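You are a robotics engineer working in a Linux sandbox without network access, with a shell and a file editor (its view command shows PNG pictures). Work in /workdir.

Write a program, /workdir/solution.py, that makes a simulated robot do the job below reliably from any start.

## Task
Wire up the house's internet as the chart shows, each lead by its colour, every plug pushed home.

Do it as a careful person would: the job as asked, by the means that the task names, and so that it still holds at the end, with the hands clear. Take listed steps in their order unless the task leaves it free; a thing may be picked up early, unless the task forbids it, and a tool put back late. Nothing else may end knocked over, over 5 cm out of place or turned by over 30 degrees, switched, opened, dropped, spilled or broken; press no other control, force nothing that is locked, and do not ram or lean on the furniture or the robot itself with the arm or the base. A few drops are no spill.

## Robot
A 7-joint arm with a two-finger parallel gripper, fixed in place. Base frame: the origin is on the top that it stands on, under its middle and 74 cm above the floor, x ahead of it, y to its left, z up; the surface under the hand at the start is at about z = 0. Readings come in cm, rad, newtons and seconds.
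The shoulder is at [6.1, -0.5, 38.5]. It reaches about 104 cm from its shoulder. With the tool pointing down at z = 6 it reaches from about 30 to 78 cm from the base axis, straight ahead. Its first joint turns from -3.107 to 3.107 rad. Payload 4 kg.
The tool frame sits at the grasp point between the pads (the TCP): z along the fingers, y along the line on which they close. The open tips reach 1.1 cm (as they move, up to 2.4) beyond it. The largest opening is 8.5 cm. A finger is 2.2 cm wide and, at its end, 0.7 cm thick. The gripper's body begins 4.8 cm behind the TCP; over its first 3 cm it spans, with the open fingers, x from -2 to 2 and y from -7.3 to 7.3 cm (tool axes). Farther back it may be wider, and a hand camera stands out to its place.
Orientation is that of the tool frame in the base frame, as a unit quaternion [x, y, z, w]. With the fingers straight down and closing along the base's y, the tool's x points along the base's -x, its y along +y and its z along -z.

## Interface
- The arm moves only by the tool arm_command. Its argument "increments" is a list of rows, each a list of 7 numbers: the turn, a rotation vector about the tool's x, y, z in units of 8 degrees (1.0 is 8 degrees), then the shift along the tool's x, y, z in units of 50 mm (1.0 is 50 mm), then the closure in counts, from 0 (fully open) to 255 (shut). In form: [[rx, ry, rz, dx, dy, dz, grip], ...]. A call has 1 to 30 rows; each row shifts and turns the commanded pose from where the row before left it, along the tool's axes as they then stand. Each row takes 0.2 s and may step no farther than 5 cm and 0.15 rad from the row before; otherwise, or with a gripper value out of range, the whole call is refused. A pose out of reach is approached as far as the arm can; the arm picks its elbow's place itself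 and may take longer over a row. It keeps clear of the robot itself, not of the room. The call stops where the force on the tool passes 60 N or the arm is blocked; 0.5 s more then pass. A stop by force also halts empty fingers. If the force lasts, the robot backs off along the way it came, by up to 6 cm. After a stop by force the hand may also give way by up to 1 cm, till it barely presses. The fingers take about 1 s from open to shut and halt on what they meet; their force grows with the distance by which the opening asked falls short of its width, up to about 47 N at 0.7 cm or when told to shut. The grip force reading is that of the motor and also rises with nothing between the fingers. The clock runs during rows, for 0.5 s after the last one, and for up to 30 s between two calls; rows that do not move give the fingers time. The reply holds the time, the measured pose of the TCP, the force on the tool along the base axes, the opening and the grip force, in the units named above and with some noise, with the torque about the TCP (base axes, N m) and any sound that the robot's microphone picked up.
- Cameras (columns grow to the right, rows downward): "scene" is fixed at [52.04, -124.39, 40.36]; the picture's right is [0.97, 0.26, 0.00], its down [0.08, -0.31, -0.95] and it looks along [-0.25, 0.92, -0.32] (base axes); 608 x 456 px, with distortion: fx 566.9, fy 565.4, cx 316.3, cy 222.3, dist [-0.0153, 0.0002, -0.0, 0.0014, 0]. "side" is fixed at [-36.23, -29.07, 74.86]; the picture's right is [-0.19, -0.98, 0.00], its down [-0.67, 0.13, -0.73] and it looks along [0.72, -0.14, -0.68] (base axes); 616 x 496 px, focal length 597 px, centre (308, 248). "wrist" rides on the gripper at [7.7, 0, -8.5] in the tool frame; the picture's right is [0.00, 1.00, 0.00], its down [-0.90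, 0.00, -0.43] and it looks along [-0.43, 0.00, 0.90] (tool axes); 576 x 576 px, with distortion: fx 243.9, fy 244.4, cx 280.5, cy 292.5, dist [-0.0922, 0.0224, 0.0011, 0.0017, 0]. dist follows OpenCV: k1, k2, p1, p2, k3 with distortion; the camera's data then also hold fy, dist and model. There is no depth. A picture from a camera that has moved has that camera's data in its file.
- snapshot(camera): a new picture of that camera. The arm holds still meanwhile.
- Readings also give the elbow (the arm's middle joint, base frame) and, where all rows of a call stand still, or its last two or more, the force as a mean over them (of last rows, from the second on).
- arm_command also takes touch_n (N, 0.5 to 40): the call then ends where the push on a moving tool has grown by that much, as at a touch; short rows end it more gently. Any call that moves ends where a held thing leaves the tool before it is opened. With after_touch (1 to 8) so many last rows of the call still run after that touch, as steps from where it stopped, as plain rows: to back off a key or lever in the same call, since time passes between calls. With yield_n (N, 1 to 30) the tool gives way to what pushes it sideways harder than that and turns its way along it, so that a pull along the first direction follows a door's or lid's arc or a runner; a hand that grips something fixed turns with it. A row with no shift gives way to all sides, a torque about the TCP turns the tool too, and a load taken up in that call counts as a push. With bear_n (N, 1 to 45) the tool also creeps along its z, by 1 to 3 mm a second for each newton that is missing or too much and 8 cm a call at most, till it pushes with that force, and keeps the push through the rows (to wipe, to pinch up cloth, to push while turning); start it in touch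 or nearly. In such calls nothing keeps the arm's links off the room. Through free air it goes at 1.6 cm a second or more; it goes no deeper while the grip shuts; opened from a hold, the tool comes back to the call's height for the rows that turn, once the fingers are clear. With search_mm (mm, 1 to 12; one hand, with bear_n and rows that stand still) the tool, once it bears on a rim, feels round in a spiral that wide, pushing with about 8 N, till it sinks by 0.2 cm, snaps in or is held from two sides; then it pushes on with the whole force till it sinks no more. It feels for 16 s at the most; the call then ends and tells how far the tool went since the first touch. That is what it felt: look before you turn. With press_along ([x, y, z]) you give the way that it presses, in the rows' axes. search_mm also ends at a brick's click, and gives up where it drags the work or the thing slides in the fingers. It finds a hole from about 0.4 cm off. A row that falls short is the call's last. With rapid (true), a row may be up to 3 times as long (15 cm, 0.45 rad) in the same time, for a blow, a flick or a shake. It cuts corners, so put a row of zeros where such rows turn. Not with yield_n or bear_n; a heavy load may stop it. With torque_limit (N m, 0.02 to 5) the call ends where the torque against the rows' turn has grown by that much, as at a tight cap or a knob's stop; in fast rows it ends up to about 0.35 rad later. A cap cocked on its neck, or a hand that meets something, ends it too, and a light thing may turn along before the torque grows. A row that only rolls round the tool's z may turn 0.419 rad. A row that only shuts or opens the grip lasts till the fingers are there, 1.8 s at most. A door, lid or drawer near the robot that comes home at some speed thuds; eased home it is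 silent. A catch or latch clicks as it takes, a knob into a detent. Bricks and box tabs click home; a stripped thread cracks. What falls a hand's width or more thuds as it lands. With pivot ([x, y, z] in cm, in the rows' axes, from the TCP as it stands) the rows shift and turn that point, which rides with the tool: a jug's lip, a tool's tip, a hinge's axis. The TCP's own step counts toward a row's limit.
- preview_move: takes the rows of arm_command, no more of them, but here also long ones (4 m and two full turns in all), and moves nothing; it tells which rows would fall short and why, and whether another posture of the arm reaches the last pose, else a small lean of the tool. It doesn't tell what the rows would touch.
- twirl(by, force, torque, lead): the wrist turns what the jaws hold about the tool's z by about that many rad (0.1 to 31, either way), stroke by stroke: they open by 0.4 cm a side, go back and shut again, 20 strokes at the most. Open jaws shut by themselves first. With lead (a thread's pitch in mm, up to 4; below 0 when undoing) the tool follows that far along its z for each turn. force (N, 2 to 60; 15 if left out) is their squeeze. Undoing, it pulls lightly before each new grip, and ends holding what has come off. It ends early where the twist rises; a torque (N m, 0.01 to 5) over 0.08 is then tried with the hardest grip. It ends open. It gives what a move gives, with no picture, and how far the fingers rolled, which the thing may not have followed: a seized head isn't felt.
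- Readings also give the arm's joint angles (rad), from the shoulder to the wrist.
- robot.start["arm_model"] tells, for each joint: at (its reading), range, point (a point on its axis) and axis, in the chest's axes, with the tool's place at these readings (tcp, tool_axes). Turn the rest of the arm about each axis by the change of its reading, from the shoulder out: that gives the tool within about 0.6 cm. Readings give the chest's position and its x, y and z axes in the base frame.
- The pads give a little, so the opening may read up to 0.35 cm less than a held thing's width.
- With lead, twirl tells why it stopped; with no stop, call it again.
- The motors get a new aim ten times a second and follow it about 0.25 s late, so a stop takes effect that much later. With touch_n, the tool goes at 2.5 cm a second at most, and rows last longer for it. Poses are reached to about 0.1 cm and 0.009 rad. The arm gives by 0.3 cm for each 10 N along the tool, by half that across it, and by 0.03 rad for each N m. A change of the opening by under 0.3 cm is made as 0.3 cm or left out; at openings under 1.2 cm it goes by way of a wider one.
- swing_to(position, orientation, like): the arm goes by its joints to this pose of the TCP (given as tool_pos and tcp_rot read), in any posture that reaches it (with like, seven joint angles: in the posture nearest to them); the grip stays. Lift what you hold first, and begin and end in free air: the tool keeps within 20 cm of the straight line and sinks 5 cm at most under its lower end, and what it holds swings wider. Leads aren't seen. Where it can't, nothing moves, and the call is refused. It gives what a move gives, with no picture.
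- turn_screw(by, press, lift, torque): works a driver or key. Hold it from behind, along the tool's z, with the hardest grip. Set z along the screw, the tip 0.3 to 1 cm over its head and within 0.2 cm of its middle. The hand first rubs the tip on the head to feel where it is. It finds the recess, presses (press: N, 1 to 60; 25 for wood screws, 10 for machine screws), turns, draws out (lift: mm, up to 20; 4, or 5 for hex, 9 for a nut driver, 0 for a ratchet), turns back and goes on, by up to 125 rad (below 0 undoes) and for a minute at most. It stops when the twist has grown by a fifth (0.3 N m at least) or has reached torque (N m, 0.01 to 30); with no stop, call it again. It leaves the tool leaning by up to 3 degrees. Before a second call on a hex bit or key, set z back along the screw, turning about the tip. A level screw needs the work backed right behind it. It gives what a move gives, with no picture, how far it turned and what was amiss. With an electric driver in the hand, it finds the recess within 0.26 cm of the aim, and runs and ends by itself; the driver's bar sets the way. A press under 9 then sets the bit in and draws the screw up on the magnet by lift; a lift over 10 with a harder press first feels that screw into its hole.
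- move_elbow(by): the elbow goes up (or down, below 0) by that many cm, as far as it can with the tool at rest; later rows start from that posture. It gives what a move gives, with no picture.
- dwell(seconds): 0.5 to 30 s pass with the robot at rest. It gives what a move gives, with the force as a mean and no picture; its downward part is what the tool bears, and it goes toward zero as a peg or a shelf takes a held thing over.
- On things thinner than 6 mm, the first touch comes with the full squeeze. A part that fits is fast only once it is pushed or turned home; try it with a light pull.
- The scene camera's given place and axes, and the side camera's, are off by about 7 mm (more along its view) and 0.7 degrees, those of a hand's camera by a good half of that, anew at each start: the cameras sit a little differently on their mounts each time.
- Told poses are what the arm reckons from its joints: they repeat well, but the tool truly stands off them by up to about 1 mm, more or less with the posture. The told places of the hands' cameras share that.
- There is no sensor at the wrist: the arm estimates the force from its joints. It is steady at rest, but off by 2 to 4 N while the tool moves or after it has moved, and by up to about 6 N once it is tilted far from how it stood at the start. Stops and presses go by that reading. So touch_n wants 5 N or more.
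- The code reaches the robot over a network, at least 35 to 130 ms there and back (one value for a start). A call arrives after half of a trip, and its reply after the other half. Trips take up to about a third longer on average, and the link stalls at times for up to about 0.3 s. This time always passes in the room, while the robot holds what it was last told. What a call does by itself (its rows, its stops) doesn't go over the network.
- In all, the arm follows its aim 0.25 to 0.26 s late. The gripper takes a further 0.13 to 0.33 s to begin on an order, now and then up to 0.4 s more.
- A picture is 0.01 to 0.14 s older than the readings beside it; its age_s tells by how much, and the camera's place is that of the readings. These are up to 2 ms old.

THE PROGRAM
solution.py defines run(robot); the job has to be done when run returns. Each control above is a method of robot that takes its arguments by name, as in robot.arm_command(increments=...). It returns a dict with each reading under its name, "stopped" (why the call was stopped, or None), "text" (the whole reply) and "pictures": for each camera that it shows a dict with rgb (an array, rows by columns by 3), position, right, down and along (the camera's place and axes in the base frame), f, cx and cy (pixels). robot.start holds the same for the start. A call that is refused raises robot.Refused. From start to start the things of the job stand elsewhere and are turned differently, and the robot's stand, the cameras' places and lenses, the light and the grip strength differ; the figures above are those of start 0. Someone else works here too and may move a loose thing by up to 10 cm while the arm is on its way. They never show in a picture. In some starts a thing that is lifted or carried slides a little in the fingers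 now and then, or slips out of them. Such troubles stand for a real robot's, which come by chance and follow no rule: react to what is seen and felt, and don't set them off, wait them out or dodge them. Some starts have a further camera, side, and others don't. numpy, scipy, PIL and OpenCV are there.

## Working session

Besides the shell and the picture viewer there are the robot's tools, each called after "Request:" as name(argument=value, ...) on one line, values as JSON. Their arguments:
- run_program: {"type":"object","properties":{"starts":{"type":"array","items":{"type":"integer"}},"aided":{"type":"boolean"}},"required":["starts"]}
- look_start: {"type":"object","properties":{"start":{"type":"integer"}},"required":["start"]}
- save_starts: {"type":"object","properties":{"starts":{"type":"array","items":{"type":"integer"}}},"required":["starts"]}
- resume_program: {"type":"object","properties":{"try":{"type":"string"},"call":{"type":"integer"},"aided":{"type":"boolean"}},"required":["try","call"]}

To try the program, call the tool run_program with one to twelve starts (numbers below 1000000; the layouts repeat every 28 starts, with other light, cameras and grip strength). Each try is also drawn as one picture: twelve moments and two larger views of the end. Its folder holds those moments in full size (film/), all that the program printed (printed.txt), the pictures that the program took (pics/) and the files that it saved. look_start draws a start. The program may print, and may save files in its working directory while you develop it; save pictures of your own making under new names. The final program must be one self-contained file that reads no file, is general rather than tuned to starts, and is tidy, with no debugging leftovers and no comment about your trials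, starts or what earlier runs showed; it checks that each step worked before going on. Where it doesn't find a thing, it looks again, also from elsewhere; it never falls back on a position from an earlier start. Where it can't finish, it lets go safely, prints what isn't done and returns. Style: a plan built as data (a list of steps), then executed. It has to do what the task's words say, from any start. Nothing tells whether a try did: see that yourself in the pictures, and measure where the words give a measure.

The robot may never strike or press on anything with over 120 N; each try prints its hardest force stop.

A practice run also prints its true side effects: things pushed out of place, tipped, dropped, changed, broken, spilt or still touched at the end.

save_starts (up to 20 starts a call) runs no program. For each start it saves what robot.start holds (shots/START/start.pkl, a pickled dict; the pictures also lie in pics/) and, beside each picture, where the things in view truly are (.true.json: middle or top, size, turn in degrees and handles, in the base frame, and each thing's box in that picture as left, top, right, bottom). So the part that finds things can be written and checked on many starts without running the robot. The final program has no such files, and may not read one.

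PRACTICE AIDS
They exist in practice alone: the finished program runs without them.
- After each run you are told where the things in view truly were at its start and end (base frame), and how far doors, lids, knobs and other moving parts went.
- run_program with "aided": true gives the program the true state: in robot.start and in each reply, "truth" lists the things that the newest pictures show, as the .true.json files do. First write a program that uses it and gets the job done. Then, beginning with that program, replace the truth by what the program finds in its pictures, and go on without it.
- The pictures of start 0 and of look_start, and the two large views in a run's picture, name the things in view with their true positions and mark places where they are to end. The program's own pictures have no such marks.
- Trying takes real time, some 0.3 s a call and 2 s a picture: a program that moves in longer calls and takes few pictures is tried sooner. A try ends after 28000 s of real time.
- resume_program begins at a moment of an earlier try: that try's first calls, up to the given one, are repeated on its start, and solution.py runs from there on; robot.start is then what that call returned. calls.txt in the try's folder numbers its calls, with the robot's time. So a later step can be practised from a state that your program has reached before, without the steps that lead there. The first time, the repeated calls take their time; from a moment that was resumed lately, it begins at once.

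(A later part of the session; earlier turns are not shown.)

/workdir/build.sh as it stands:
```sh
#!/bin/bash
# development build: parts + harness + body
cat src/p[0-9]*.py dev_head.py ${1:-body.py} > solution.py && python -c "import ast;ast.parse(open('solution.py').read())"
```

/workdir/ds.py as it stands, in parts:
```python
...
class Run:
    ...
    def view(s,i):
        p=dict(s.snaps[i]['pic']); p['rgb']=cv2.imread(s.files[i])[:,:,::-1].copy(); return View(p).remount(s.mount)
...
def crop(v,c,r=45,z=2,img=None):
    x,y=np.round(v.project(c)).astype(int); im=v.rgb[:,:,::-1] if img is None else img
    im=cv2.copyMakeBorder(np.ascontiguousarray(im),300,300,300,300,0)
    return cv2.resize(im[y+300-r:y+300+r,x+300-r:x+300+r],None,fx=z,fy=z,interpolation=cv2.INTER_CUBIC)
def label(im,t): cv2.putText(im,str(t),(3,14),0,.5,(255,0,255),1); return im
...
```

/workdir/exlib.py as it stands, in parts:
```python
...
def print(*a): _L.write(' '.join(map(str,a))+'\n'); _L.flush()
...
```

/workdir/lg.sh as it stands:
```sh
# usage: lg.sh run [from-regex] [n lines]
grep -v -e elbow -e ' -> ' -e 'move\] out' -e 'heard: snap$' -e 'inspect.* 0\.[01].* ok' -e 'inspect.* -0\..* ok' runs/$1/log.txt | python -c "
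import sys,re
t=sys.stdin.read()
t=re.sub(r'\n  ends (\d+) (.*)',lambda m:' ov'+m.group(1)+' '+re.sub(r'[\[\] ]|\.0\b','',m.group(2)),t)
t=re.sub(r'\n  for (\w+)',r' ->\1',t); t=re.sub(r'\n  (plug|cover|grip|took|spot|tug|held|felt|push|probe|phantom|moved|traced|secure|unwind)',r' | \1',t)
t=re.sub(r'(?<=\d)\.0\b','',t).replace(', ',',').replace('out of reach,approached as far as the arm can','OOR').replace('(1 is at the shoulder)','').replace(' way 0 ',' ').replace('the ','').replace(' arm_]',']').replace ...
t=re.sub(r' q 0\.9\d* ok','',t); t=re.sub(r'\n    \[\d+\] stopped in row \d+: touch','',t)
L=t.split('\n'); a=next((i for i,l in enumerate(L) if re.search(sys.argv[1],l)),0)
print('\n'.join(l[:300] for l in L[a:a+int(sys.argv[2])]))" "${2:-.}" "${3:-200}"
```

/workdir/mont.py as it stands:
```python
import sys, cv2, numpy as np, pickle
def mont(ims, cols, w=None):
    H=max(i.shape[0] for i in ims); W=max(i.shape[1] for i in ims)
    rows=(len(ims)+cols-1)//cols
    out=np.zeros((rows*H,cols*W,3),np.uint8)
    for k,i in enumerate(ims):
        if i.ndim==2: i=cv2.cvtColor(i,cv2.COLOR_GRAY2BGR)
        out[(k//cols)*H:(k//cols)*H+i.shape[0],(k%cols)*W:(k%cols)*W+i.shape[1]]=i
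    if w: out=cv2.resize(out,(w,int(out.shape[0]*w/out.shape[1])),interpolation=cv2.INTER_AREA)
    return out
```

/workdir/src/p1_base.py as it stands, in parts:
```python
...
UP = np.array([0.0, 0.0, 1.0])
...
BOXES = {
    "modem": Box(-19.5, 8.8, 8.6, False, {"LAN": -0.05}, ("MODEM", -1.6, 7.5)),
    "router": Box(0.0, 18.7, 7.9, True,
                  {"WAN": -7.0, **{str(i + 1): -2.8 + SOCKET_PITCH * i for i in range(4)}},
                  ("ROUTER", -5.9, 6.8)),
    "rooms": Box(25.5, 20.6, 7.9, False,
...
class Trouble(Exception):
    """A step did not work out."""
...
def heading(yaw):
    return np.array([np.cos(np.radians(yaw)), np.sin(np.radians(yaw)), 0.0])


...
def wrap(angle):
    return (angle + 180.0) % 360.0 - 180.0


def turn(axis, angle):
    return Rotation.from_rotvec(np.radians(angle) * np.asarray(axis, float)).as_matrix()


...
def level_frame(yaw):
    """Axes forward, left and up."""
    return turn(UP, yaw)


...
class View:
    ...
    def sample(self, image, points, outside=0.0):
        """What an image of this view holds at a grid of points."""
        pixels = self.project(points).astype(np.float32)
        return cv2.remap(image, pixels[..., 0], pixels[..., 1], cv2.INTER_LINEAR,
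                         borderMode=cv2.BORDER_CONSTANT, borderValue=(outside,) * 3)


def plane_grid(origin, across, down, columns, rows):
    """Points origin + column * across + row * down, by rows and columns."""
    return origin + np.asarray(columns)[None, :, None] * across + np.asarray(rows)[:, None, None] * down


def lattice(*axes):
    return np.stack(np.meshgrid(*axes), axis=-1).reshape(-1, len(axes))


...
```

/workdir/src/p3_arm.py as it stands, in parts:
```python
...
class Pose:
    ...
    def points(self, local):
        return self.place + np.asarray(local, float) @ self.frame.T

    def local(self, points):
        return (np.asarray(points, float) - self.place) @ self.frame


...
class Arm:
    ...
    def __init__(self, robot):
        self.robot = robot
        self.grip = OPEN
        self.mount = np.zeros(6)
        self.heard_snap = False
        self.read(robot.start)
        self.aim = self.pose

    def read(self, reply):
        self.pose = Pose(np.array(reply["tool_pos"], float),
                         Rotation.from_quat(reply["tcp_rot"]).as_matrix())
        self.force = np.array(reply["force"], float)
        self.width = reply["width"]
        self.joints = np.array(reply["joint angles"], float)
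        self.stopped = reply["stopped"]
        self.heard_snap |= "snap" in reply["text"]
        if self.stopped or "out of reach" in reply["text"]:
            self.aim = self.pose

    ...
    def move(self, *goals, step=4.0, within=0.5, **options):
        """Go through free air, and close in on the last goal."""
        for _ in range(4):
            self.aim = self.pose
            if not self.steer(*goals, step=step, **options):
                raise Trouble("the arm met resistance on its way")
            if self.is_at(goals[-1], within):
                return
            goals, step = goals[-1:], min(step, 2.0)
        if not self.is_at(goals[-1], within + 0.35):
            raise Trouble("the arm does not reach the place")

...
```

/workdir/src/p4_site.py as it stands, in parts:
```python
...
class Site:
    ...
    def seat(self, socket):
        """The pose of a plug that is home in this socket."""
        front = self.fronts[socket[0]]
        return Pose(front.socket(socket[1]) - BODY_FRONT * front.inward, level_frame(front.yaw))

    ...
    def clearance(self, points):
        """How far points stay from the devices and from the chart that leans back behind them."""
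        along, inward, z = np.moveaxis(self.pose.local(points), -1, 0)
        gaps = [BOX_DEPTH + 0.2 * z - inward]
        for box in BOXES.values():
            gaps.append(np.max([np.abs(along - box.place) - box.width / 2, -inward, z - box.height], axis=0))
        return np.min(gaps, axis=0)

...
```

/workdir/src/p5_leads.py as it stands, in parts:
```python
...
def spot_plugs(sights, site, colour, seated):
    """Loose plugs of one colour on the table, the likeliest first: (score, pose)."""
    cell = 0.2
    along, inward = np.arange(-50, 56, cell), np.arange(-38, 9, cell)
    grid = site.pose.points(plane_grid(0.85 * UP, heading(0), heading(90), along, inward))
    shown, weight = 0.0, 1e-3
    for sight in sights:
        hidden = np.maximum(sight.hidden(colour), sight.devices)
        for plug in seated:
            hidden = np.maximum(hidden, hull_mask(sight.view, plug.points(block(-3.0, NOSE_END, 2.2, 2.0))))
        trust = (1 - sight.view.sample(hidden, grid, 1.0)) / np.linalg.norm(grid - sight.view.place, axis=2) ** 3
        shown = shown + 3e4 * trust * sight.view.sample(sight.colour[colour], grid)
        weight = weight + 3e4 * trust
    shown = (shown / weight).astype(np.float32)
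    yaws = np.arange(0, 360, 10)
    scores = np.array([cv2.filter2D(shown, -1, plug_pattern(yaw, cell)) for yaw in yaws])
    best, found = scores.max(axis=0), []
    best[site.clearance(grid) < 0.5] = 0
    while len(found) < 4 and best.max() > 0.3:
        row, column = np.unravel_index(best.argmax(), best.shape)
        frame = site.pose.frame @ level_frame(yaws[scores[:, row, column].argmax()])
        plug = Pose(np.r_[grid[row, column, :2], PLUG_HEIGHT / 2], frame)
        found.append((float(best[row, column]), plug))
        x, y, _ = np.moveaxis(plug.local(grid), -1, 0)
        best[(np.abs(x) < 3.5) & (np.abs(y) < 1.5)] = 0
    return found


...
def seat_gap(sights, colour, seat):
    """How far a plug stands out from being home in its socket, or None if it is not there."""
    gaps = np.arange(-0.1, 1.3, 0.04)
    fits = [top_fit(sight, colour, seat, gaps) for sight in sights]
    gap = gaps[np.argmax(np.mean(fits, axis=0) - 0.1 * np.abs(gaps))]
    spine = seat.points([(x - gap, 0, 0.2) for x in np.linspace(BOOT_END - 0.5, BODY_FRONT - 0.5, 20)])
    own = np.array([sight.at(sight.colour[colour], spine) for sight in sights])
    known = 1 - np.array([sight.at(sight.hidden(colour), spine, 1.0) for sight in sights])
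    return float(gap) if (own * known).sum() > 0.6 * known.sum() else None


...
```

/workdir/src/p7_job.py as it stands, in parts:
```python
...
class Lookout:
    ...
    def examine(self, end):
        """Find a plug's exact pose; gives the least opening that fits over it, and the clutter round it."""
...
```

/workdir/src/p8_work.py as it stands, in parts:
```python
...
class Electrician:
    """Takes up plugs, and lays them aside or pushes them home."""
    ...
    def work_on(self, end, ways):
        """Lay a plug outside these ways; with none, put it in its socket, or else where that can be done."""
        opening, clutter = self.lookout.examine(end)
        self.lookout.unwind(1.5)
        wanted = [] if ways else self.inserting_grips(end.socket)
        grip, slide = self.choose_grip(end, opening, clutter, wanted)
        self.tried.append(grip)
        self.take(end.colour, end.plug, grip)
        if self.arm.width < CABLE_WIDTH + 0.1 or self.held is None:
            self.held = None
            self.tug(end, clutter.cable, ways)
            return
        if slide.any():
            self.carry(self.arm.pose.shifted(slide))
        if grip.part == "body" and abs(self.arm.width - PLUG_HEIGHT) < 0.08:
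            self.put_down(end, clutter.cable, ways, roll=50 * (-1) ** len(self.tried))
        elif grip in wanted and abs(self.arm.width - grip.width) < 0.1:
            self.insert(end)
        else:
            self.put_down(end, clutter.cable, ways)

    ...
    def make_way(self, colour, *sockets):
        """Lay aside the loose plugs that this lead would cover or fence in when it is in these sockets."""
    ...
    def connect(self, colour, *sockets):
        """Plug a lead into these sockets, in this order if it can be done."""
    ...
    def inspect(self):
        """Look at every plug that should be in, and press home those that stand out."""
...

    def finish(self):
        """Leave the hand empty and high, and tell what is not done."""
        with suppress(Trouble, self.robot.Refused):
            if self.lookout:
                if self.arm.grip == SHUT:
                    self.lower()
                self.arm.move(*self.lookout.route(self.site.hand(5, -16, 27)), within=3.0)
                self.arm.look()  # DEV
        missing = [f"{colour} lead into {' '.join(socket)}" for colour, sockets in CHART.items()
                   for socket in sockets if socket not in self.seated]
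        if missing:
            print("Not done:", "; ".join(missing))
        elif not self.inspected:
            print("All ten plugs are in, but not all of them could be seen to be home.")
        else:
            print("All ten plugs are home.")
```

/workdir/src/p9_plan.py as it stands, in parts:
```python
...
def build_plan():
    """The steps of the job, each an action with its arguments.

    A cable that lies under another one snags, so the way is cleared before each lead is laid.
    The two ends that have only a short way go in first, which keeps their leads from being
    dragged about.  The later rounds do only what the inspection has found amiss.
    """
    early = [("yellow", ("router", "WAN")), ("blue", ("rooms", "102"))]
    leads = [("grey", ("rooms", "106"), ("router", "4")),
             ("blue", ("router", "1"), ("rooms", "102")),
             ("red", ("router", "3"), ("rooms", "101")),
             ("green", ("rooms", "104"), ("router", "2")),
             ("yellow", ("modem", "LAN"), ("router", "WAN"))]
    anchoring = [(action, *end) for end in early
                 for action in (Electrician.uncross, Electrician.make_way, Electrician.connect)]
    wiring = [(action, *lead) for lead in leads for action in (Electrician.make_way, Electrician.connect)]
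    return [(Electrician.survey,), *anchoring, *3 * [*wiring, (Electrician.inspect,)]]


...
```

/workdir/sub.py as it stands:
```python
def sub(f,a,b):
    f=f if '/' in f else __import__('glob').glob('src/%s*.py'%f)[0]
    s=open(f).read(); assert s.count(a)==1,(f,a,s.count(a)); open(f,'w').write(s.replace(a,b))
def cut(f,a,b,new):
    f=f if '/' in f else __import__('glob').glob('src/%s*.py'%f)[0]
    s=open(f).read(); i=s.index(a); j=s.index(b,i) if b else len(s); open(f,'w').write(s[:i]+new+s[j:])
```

View /workdir/tmp/a.png

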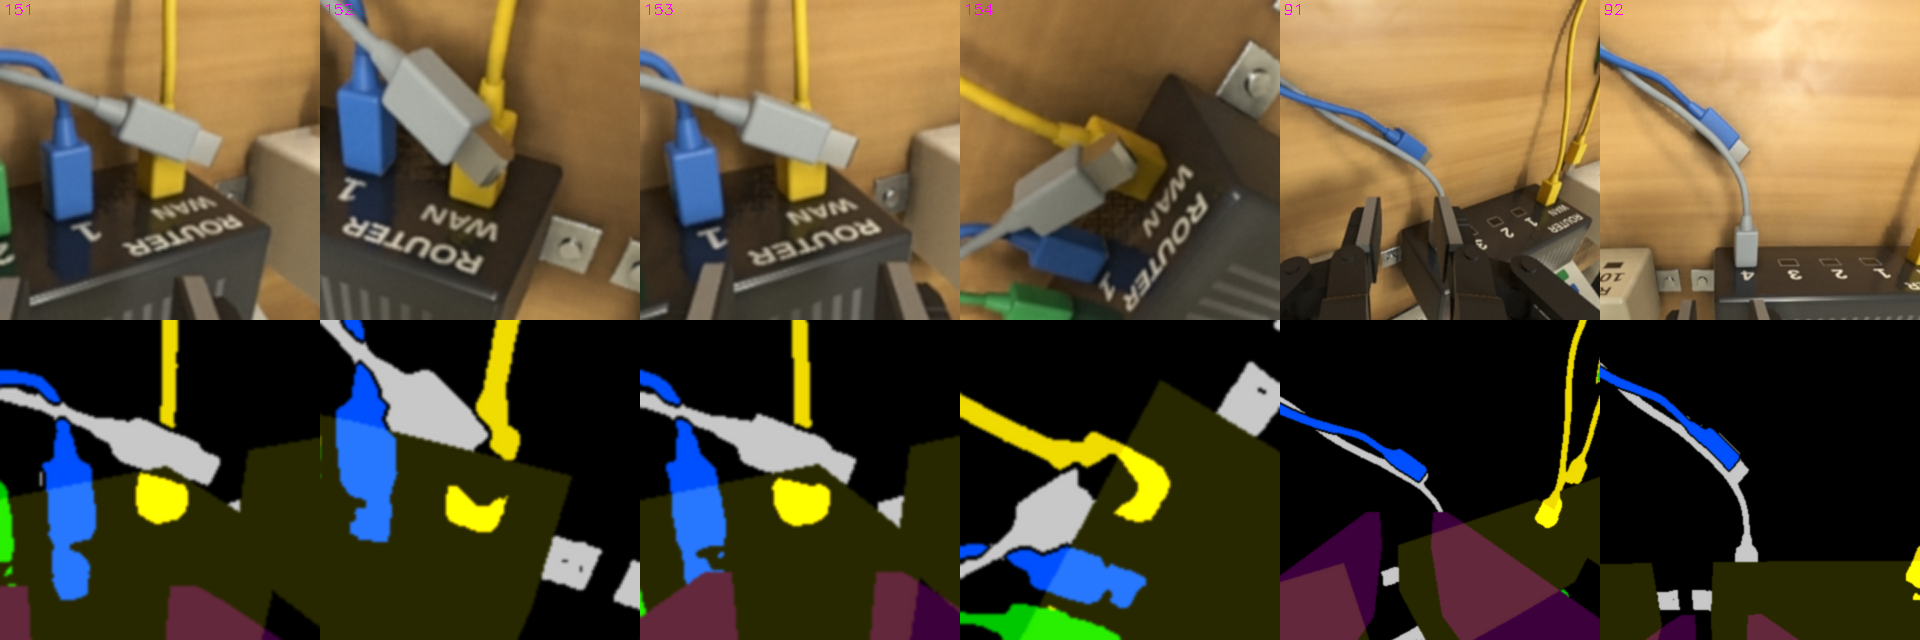

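```bash
cd /workdir && for s in 34 41 48 53 35 40 51 26; do echo "== $s"; ./lg.sh 028_start$s | grep -B1 TROUBLE | cut -c1-290; done
```

```text
== 34
    [244] stopped in row 1: held thing left tool | took 0
  TROUBLE fingers closed on nothing [8.2,-12,3.4]
grey t 311 snap 57 call 249  | unwind [-1.89,1.04,-0.8,1.72,0.5,0.56,-0.29] ov2 6,-9 ->4 | plug [6.8,-9.2,0.9] [60,5,-12] q 0.88 ok | cover 0.31 | grip 25 boot in cost 2 way 0.02 slide [-1.9 -0.5]  | took 0
  TROUBLE fingers closed on nothing [8.6,-11.4,3.3]
--
    [306] stopped in row 13: held thing left tool
  TROUBLE arm met resistance on its way [4.2,-9,8.1]
grey t 390 snap 69 call 311  ov2 7,-8 ->4 | plug [7,-8.3,0.9] [52,4,-9] q 0.89 ok | cover 0.34 | grip [-10.6,0.1] cable SHIFT cost 2.42   | took 0.32 | tug [-6,-13] to [9,-17] c 0.96
  TROUBLE arm met resistance on its way [11.9,-23.7,4.6]
--
    [451] stopped in row 20: held thing left tool
  TROUBLE arm met resistance on its way [6.8,-10.5,9.1]
== 41
green t 602 snap 105 call 495  ov2 -7,-19 ->2 | plug [-6.7,-19,1.1] [92,5,-35] | grip 1 body in cost 0.37 way 0.07   | took 0.14
  TROUBLE fingers closed on nothing [-6.2,-19,4.2]
== 48
blue t 321 snap 62 call 267  ov2 9,-3 ->1 | plug [8.8,-3.4,0.8] [29,6,-3] q 0.82 ok | cover 7.22 | grip 12 body in cost 0.79 way 0.07 slide [2. 0.] 
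  TROUBLE fingers met something on their way down [9.7,-4.8,3.7]
--
green t 652 snap 111 call 521  ov2 -5,-14 ->2 | plug [-4.9,-14.3,1.1] [74,8,-24] | cover 0.13 | grip 25 boot in cost 2.01 way 0.08 slide [-1.  -1.7]  | took 0
  TROUBLE fingers closed on nothing [-2.7,-15.9,3.5]
== 53
blue t 80 snap 20 call 70  ov2 22,-12,14,-15 ->102 | plug [21.9,-12.3,0.7] [18,3,-3] | grip 20 boot in cost 1.32 way 0.04   | held TRUE d=[-0.04,0.07,0.16] yaw+1 tilt92 | push 0.16 13  | push -0.07 13  | push 0.16 12  | push -0.1 12  | push -0.1 12  | push 0.14 14  | push -0.03 14 
  TROUBLE plug does not go in [20.1,-6.1,5.6] | spot [20.7,-10.5] 0 c 0.7
--
    [324] stopped in row 6: held thing left tool
  TROUBLE arm met resistance on its way [5.8,-7.1,9.1]
--
green t 741 snap 116 call 603  ov2 -7,-17 ->2 | plug [-6.8,-16.6,1.1] [89,6,-28] | grip 1 body in cost 0.34 way 0.06   | took 1.77
  TROUBLE fingers closed on more than plug [-6.3,-16.6,3.5]
== 35
blue t 427 snap 83 call 364  | traced 42.5 [8.75,-6.11,0.81] ov3 9,-6TRACED ->1 | plug [8.5,-6.3,0.9] [41,6,-3] q 0.78 ok | cover 0.92 | grip 3 body in cost 2.48 way 0.51 slide [4.8 1.3] 
  TROUBLE arm met resistance on its way [5,-7,9.5]
== 40
red t 510 snap 89 call 409  ov2 30,-12 ->101 | plug [30,-12.1,0.7] [-56,1,5] | cover 0.07 | grip [-12.5,0.5] cable SHIFT cost 2.5   | tug [0,-11] to [25,-18] c 1.24
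  TROUBLE arm met resistance on its way [19.1,-27.1,4]
== 51
    [170] stopped in row 5: held thing left tool
  TROUBLE arm met resistance on its way [14.4,-16.9,8.5]
== 26
grey t 217 snap 48 call 193  ov2 4,-8,12,-6 ->106 | plug [12,-6.2,0.6] [2,1,1] q 0.85 ok | grip 20 boot in cost 1.16   | push 0.13 14  | push 0.09 12  | push -0.15 15  | push 0.03 11  | push -0.23 11  | push -0.18 11  | push -0.33 11 
  TROUBLE plug does not go in [33.2,-6.2,5.4] | spot [27.7,-10.5] 0 c 0.68
```

```bash
cd /workdir && cat > /tmp/e5.py <<'EOF'
from sub import *
sub('p3','''        self.heard_snap = False
        self.read''','''        self.heard_snap = self.heard_pop = False        # a plug going home, and one coming out
        self.read''')
sub('p3','''        self.heard_snap |= "snap" in reply["text"]
''','''        self.heard_snap |= "snap" in reply["text"]
        self.heard_pop |= "pop" in reply["text"]
''')
sub('p3','''raise Trouble("the arm met resistance on its way")''','''raise Trouble("the plug slipped out of the fingers" if "held thing left" in self.stopped
                              else "the arm met resistance on its way")''')
sub('p8','''    def finish(self):''','''    def mend(self):
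        """If a plug was heard to come out, find out which, and put it back."""
        if self.arm.heard_pop:
            self.arm.heard_pop, before = False, dict(self.seated)
            self.inspect()
            for socket, colour in before.items():
                self.make_way(colour, socket)
                self.connect(colour, socket)

    def finish(self):''')
sub('p9','''    wiring = [(action, *lead) for lead in leads for action in (Electrician.make_way, Electrician.connect)]
''','''    wiring = [step for lead in leads
              for step in ((Electrician.make_way, *lead), (Electrician.connect, *lead), (Electrician.mend,))]
''')
sub('p8','''        opening, clutter = self.lookout.examine(end)
''','''        opening, clutter = self.lookout.examine(end)
        if np.all(np.abs(self.site.seat(end.socket).local(end.plug.place)) < (1.2, 0.4, 0.4)):
            self.seated[end.socket] = end.colour
            return
''')
sub('p5','''    return float(gap) if (own * known).sum() > 0.6 * known.sum() else None''','''    return float(gap) if (own * known).sum() > (0.6 if colour == "grey" else 0.4) * known.sum() else None''')
sub('p5','''    best[site.clearance(grid) < 0.5] = 0
''','''    best[site.clearance(grid) < 0.5] = 0
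    if colour == "grey":
        best[inward > 0] = 0        # the devices' brackets look like grey plugs
''')
EOF
PYTHONPATH=. python /tmp/e5.py; grep -h "moved?" runs/0{16,22,28}*/log.txt; python - <<'EOF'
import re
t=open('/workdir/runs/028_start34/calls.txt').read().split('\n')
print([l[:200] for l in t if 'left' in l][:3])
EOF
cat > t_a.py <<'EOF'
from ds import *
ims=[]
for d in sorted(glob.glob('runs/028_*')):
    r=Run(d); v=r.view(0)
    t=[t for s in r.snaps[:12] for t in s['truth'] or [] if 'chart' in t['name']]
    if not t: print(d,'none'); continue
    t=t[0]; c=np.array(t['centre']); print(d[5:],r.site.pose.local(c).round(1),round(wrap(t['yaw']+90-r.site.yaw)),t['size'],t['tilt'])
    ims.append(label(crop(v,c,130,1.5),d[9:]))
cv2.imwrite('tmp/a.png',mont(ims[:8],4))
EOF
python t_a.py
```

```text
[]
028_start26 [ 4.7 24.8 13.3] 7 [42.0, 19.3, 26.5] 0
028_start30 [ 0.8 22.6 13.3] -1 [42.0, 19.3, 26.5] 0
028_start34 [ 7.3 24.7 13.4] -6 [42.0, 19.3, 26.5] 0
028_start35 [19.5 21.3 13.3] -3 [42.0, 19.3, 26.5] 0
028_start39 [ 2.8 23.6 13.3] 10 [42.0, 19.3, 26.5] 0
028_start40 [13.8 25.9 13.4] 3 [42.0, 19.3, 26.5] 0
028_start41 [-0.1 22.9 13.3] -2 [42.0, 19.3, 26.5] 0
028_start43 [11.9 26.3 13.4] -3 [42.0, 19.3, 26.5] 0
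028_start48 [ 3.7 20.8 13.3] 10 [42.0, 19.3, 26.5] 0
028_start49 [-3.1 22.7 13.3] 4 [42.0, 19.3, 26.5] 0
028_start51 [ 0.4 23.  13.3] 6 [42.0, 19.3, 26.5] 0
028_start53 [ 3.8 23.  13.3] -6 [42.0, 19.3, 26.5] 0
```

View /workdir/tmp/a.png

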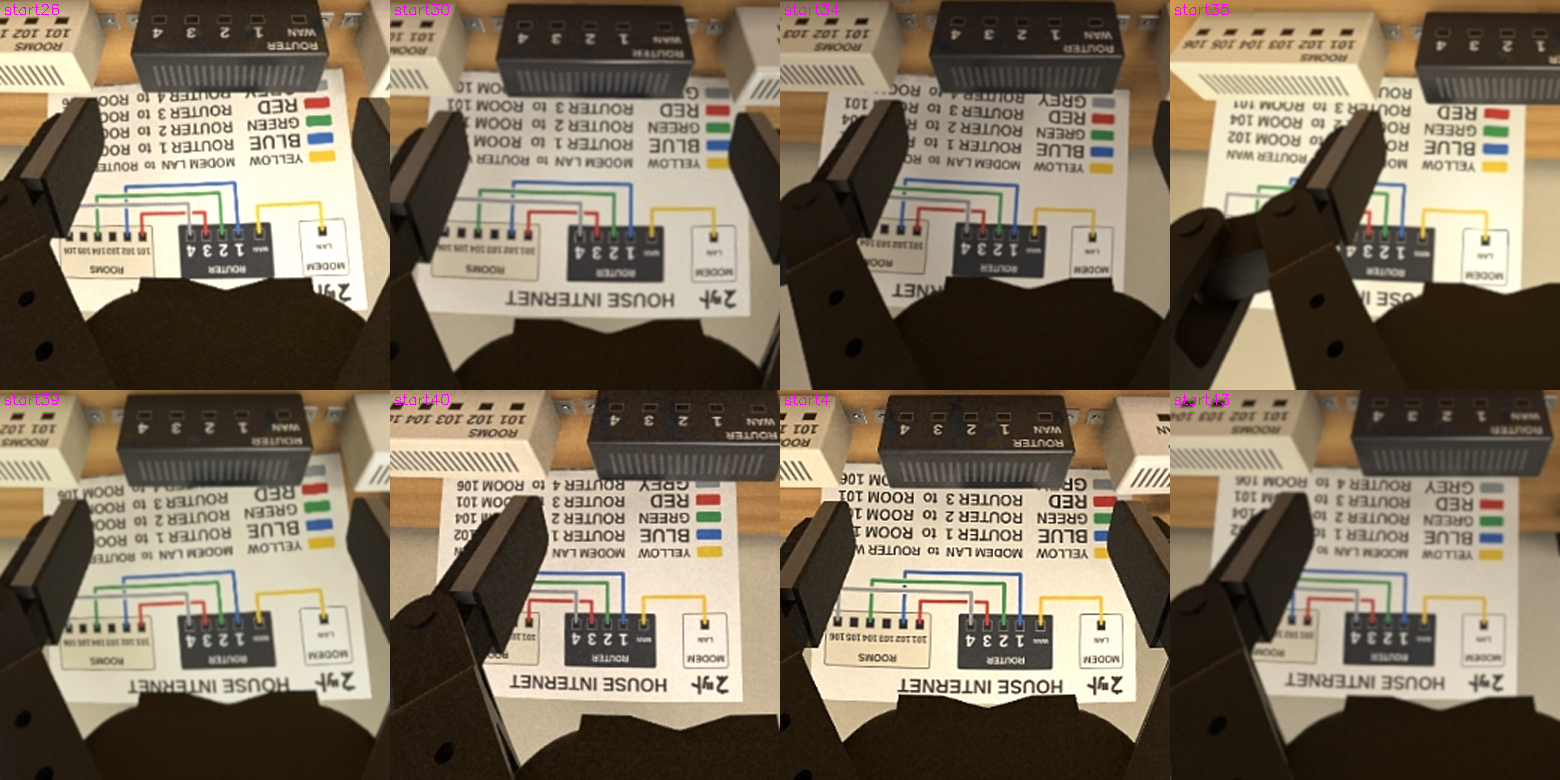

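```bash
cd /workdir && cat > t_a.py <<'EOF'
from ds import *
r=Run('028_start41'); v=r.view(0)
t=[t for s in r.snaps[:12] for t in s['truth'] or [] if 'chart' in t['name']][0]; print(t)
c=np.array(t['centre']); yaw=t['yaw']+90
ims=[]
for lean,off in ((20,0),(28,0),(35,0),(28,-2)):
    down=-(np.sin(np.radians(lean))*heading(yaw)+np.cos(np.radians(lean))*UP)
    g=plane_grid(c+off*heading(yaw),heading(yaw-90),down,np.arange(-24,24,.0625),np.arange(-18,16,.0625))
    im=np.ascontiguousarray(v.sample(v.rgb,g)[:,:,::-1])
    for x in range(-20,21,10): cv2.line(im,(int((x+24)*16),0),(int((x+24)*16),600),(255,0,255),1)
    for y in range(-15,16,5): cv2.line(im,(0,int((y+18)*16)),(20,int((y+18)*16)),(255,0,255),1)
    ims.append(label(im,(lean,off)))
cv2.imwrite('tmp/a.png',mont(ims,2))
EOF
python t_a.py
```

```text
{'name': 'wiring chart', 'centre': [38.9, 20.9, 13.3], 'size': [42.0, 19.3, 26.5], 'yaw': -2.0, 'tilt': 0, 'foot_top_z': [0.0, 26.5]}
```

View /workdir/tmp/a.png

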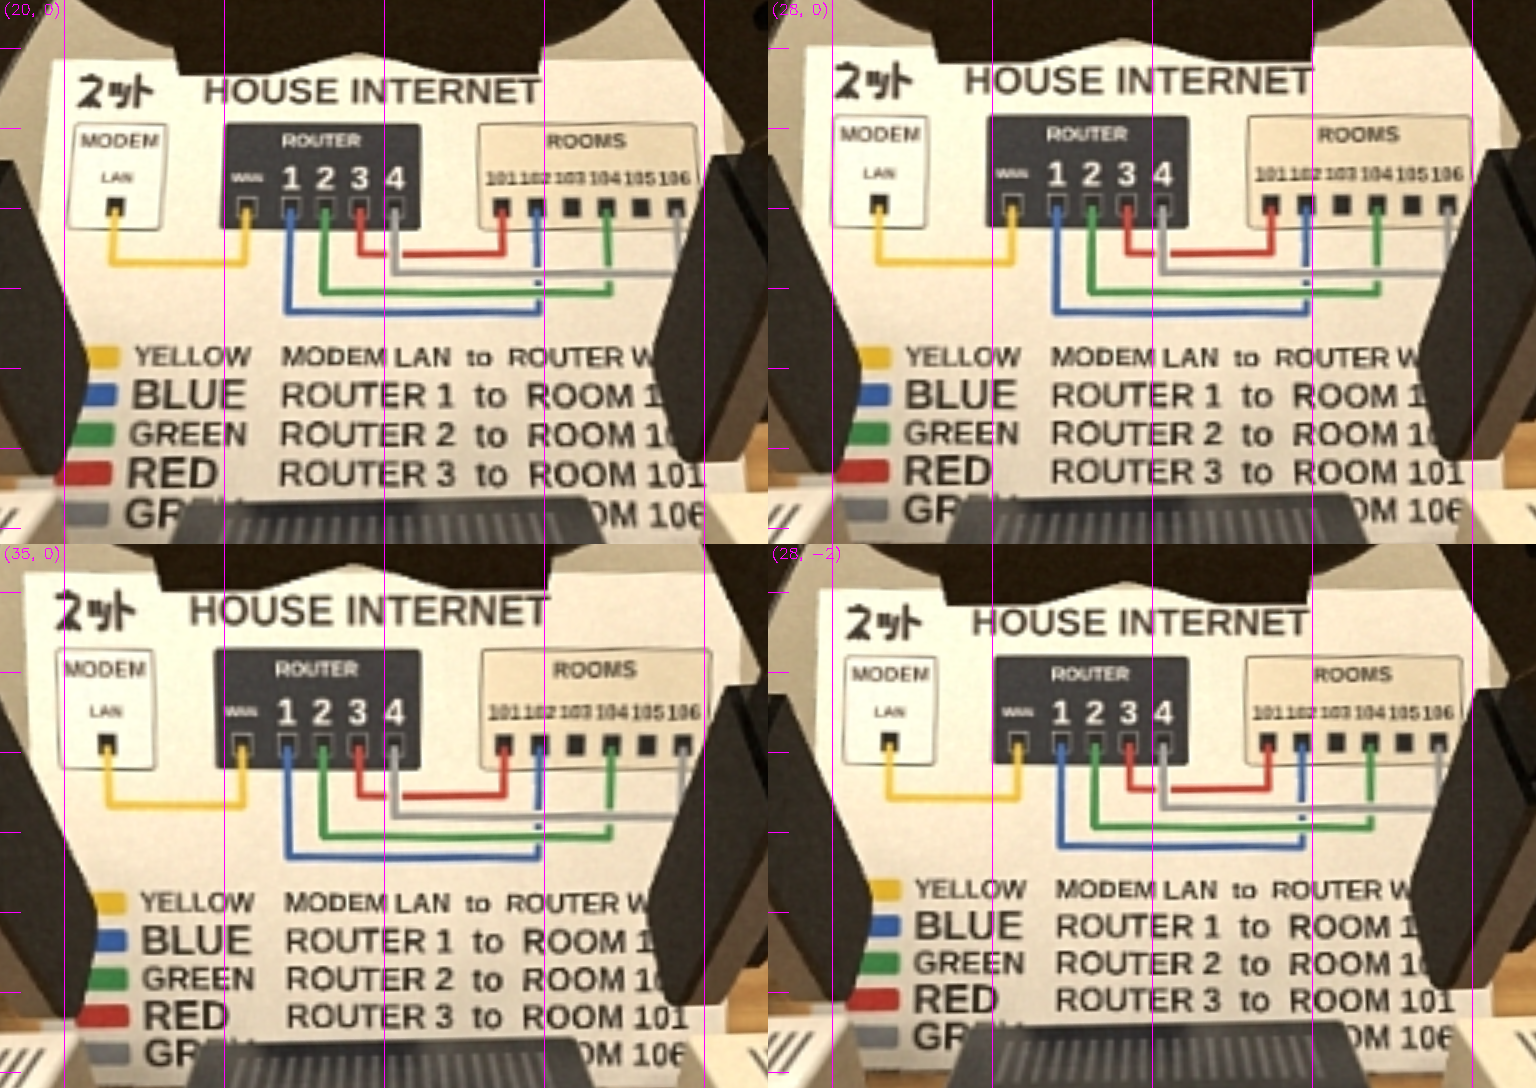

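```bash
cd /workdir && cp -r src src_v3 && cat > src/p4b_chart.py <<'EOF'
# ------------------------------------------------------------------ reading the chart

CHART_LEAN = 28.0
CHART_SCALE = 2 / 3             # of its drawing of the row
CHART_CELL = 0.25               # in the row's measure
# How much of the paper's red, green and blue a line of each colour takes away.
INKS = {"grey": (0.40, 0.38, 0.32), "blue": (0.75, 0.58, 0.22), "green": (0.75, 0.38, 0.63),
        "red": (0.20, 0.75, 0.75), "yellow": (0.10, 0.24, 0.80), None: (0.0, 0.0, 0.0)}
SOCKETS = {(name, label): box.place + place for name, box in BOXES.items() for label, place in box.sockets.items()}


def chart_drawing(along, down):
    """The devices as the chart draws them, at these places beside the router's middle and below its sockets."""
    x, y = np.meshgrid(along, down)
    sheet = np.ones(x.shape, np.float32)
    for box in BOXES.values():
        outside = np.maximum(np.abs(x - box.place) - box.width / 2, np.abs(y + 3.1) - 5.2)
        sheet[outside < 0] = 0.3 if box.dark else 0.75
        sheet[outside < -CHART_CELL] = 0.3 if box.dark else 0.95
    for place in SOCKETS.values():
        sheet[(np.abs(x - place) < 0.85) & (np.abs(y) < 0.8)] = 0.15
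    return cv2.GaussianBlur(sheet, (0, 0), 1.0)


def flatten_chart(view, site, along, down):
    """The chart's drawing in a picture, seen straight on, and how well it was found."""
    def fine_detail(image):
        return image - cv2.GaussianBlur(image, (0, 0), 1.5 / CHART_CELL)

    boxes = down < 2.4
    drawing, rgb = fine_detail(chart_drawing(along, down[boxes])), view.rgb.astype(np.float32)
    columns, rows = np.arange(-62, 62, CHART_CELL), np.arange(-22, 22, CHART_CELL)
    best = (None, -1.0)
    for yaw, inward in lattice(site.yaw + np.arange(-18, 19, 3), np.arange(14, 40, 1.0)):
        slope = level_frame(yaw) @ turn([0, 1, 0], CHART_LEAN) @ UP
        flat = view.sample(rgb, plane_grid(site.pose.points([8, inward, 21]), CHART_SCALE * heading(yaw - 90),
                                           -CHART_SCALE * slope, columns, rows))
        scores = cv2.matchTemplate(fine_detail(flat[:-np.sum(~boxes), :, 1]), drawing, cv2.TM_CCOEFF_NORMED)
        _, match, _, (x, y) = cv2.minMaxLoc(scores)
        if match > best[1]:
            best = flat[y:y + len(down), x:x + len(along)], match
    return best


def wiring_in(view, site):
    """Each lead's left and right socket, as a picture of the chart shows them; None if it is not plain."""
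    along, down = np.arange(-25.5, 37.5, CHART_CELL), np.arange(-9.0, 3.7, CHART_CELL)
    flat, match = flatten_chart(view, site, along, down)
    band = flat[down > 2.7].mean(axis=0)
    shade = 1 - band / np.maximum(ndimage.grey_closing(band, size=(round(3.3 / CHART_CELL), 1)), 1)
    inks = np.array([shade[np.abs(along - place) < 1.5].sum(axis=0) * CHART_CELL for place in SOCKETS.values()])
    log("  chart", match, inks)  # DEV
    return match, flat, inks


EOF
sed -i 's/p\[0-9\]\*/p[0-9]*/' build.sh; ls src; cat > t_a.py <<'EOF'
from ds import *
ims=[]
log=lambda *a:None
for d in sorted(glob.glob('runs/028_*')):
    r=Run(d); v=r.view(0); t0=time.time()
    m,flat,inks=wiring_in(v,r.site); print(d[9:],round(m,2),round(time.time()-t0,1),' '.join('%.2f,%.2f,%.2f'%tuple(i) for i in inks[[0,2,3,4,5,8]]))
    ims.append(label(cv2.resize(flat[:,:,::-1].astype(np.uint8),None,fx=2,fy=2),d[9:]))
cv2.imwrite('tmp/a.png',mont(ims,3))
EOF
python t_a.py
```

```text
p1_base.py
p2_row.py
p3_arm.py
p4_site.py
p4b_chart.py
p5_leads.py
p6_grips.py
p7_job.py
p8_work.py
p9_plan.py
  chart 0.6 [[0.03 0.08 0.48]
 [0.03 0.08 0.48]
 [0.42 0.34 0.2 ]
 [0.37 0.22 0.4 ]
 [0.12 0.46 0.51]
 [0.17 0.21 0.18]
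 [0.17 0.49 0.52]
 [0.48 0.36 0.23]
 [0.   0.02 0.01]
 [0.47 0.28 0.42]
 [0.01 0.02 0.02]
 [0.04 0.04 0.05]]
start26 0.6 2.6 0.03,0.08,0.48 0.42,0.34,0.20 0.37,0.22,0.40 0.12,0.46,0.51 0.17,0.21,0.18 0.00,0.02,0.01
  chart 0.67 [[0.04 0.13 0.49]
 [0.05 0.12 0.46]
 [0.5  0.4  0.22]
 [0.44 0.25 0.39]
 [0.15 0.45 0.45]
 [0.25 0.24 0.2 ]
 [0.17 0.43 0.46]
 [0.45 0.37 0.2 ]
 [0.   0.   0.  ]
 [0.45 0.27 0.41]
 [0.   0.01 0.  ]
 [0.   0.01 0.01]]
start30 0.67 2.6 0.04,0.13,0.49 0.50,0.40,0.22 0.44,0.25,0.39 0.15,0.45,0.45 0.25,0.24,0.20 0.00,0.00,0.00
  chart 0.49 [[0.06 0.13 0.47]
 [0.06 0.14 0.49]
 [0.46 0.37 0.2 ]
 [0.45 0.28 0.41]
 [0.22 0.48 0.5 ]
 [0.26 0.23 0.21]
 [0.19 0.48 0.51]
 [0.5  0.4  0.23]
 [0.01 0.01 0.04]
 [0.01 0.03 0.04]
 [0.88 0.87 1.06]
 [0.01 0.02 0.1 ]]
start34 0.49 2.5 0.06,0.13,0.47 0.46,0.37,0.20 0.45,0.28,0.41 0.22,0.48,0.50 0.26,0.23,0.21 0.01,0.01,0.04
  chart 0.37 [[0.02 0.08 0.39]
 [0.04 0.1  0.39]
 [0.41 0.33 0.18]
 [0.37 0.23 0.37]
 [0.1  0.27 0.31]
 [0.   0.   0.01]
 [0.44 0.49 0.71]
 [0.07 0.1  0.3 ]
 [0.18 0.11 0.2 ]
 [0.01 0.01 0.01]
 [0.16 0.17 0.16]
 [0.   0.   0.  ]]
start35 0.37 2.5 0.02,0.08,0.39 0.41,0.33,0.18 0.37,0.23,0.37 0.10,0.27,0.31 0.00,0.00,0.01 0.18,0.11,0.20
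  chart 0.67 [[0.06 0.11 0.45]
 [0.05 0.12 0.45]
 [0.43 0.33 0.18]
 [0.44 0.26 0.4 ]
 [0.16 0.44 0.47]
 [0.24 0.22 0.2 ]
 [0.15 0.44 0.49]
 [0.45 0.35 0.19]
 [0.   0.01 0.  ]
 [0.47 0.28 0.43]
 [0.   0.01 0.01]
 [0.   0.   0.01]]
start39 0.67 2.4 0.06,0.11,0.45 0.43,0.33,0.18 0.44,0.26,0.40 0.16,0.44,0.47 0.24,0.22,0.20 0.00,0.01,0.00
  chart 0.52 [[0.07 0.16 0.54]
 [0.05 0.13 0.49]
 [0.5  0.4  0.23]
 [0.5  0.31 0.45]
 [0.21 0.48 0.5 ]
 [0.27 0.26 0.23]
 [0.2  0.4  0.44]
 [0.04 0.1  0.12]
 [0.11 0.1  0.13]
 [0.45 0.47 0.54]
 [0.21 0.22 0.22]
 [0.31 0.48 0.64]]
start40 0.52 2.5 0.07,0.16,0.54 0.50,0.40,0.23 0.50,0.31,0.45 0.21,0.48,0.50 0.27,0.26,0.23 0.11,0.10,0.13
  chart 0.63 [[0.04 0.15 0.54]
 [0.04 0.15 0.55]
 [0.53 0.43 0.25]
 [0.52 0.34 0.5 ]
 [0.17 0.5  0.52]
 [0.28 0.29 0.28]
 [0.19 0.5  0.55]
 [0.54 0.42 0.25]
 [0.01 0.03 0.02]
 [0.55 0.33 0.51]
 [0.02 0.01 0.01]
 [0.17 0.17 0.18]]
start41 0.63 2.4 0.04,0.15,0.54 0.53,0.43,0.25 0.52,0.34,0.50 0.17,0.50,0.52 0.28,0.29,0.28 0.01,0.03,0.02
  chart 0.57 [[0.05 0.12 0.45]
 [0.04 0.12 0.46]
 [0.44 0.35 0.17]
 [0.42 0.25 0.38]
 [0.16 0.42 0.44]
 [0.23 0.21 0.18]
 [0.16 0.44 0.46]
 [0.13 0.09 0.05]
 [0.02 0.02 0.02]
 [0.07 0.07 0.09]
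 [0.6  0.75 0.81]
 [0.55 0.76 0.98]]
start43 0.57 2.6 0.05,0.12,0.45 0.44,0.35,0.17 0.42,0.25,0.38 0.16,0.42,0.44 0.23,0.21,0.18 0.02,0.02,0.02
  chart 0.61 [[0.04 0.12 0.41]
 [0.05 0.13 0.42]
 [0.41 0.33 0.17]
 [0.43 0.26 0.4 ]
 [0.15 0.42 0.43]
 [0.26 0.23 0.19]
 [0.16 0.41 0.44]
 [0.43 0.33 0.14]
 [0.   0.01 0.01]
 [0.11 0.05 0.1 ]
 [0.01 0.01 0.01]
 [0.01 0.02 0.05]]
start48 0.61 2.7 0.04,0.12,0.41 0.41,0.33,0.17 0.43,0.26,0.40 0.15,0.42,0.43 0.26,0.23,0.19 0.00,0.01,0.01
  chart 0.64 [[0.02 0.02 0.07]
 [0.05 0.13 0.48]
 [0.45 0.37 0.2 ]
 [0.42 0.26 0.39]
 [0.18 0.45 0.46]
 [0.26 0.24 0.21]
 [0.17 0.46 0.47]
 [0.48 0.38 0.19]
 [0.01 0.01 0.01]
 [0.46 0.27 0.42]
 [0.   0.   0.  ]
 [0.26 0.24 0.2 ]]
start49 0.64 2.6 0.02,0.02,0.07 0.45,0.37,0.20 0.42,0.26,0.39 0.18,0.45,0.46 0.26,0.24,0.21 0.01,0.01,0.01
  chart 0.68 [[0.05 0.12 0.45]
 [0.05 0.11 0.46]
 [0.43 0.34 0.18]
 [0.41 0.25 0.38]
 [0.16 0.43 0.46]
 [0.24 0.22 0.19]
 [0.16 0.44 0.47]
 [0.44 0.35 0.18]
 [0.   0.   0.  ]
 [0.44 0.26 0.41]
 [0.   0.   0.02]
 [0.26 0.24 0.21]]
start51 0.68 2.5 0.05,0.12,0.45 0.43,0.34,0.18 0.41,0.25,0.38 0.16,0.43,0.46 0.24,0.22,0.19 0.00,0.00,0.00
  chart 0.61 [[0.03 0.11 0.46]
 [0.03 0.1  0.48]
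 [0.44 0.34 0.22]
 [0.47 0.27 0.42]
 [0.12 0.42 0.44]
 [0.25 0.24 0.22]
 [0.18 0.45 0.49]
 [0.45 0.35 0.19]
 [0.01 0.02 0.01]
 [0.43 0.25 0.4 ]
 [0.01 0.02 0.03]
 [0.01 0.01 0.02]]
start53 0.61 2.5 0.03,0.11,0.46 0.44,0.34,0.22 0.47,0.27,0.42 0.12,0.42,0.44 0.25,0.24,0.22 0.01,0.02,0.01
```

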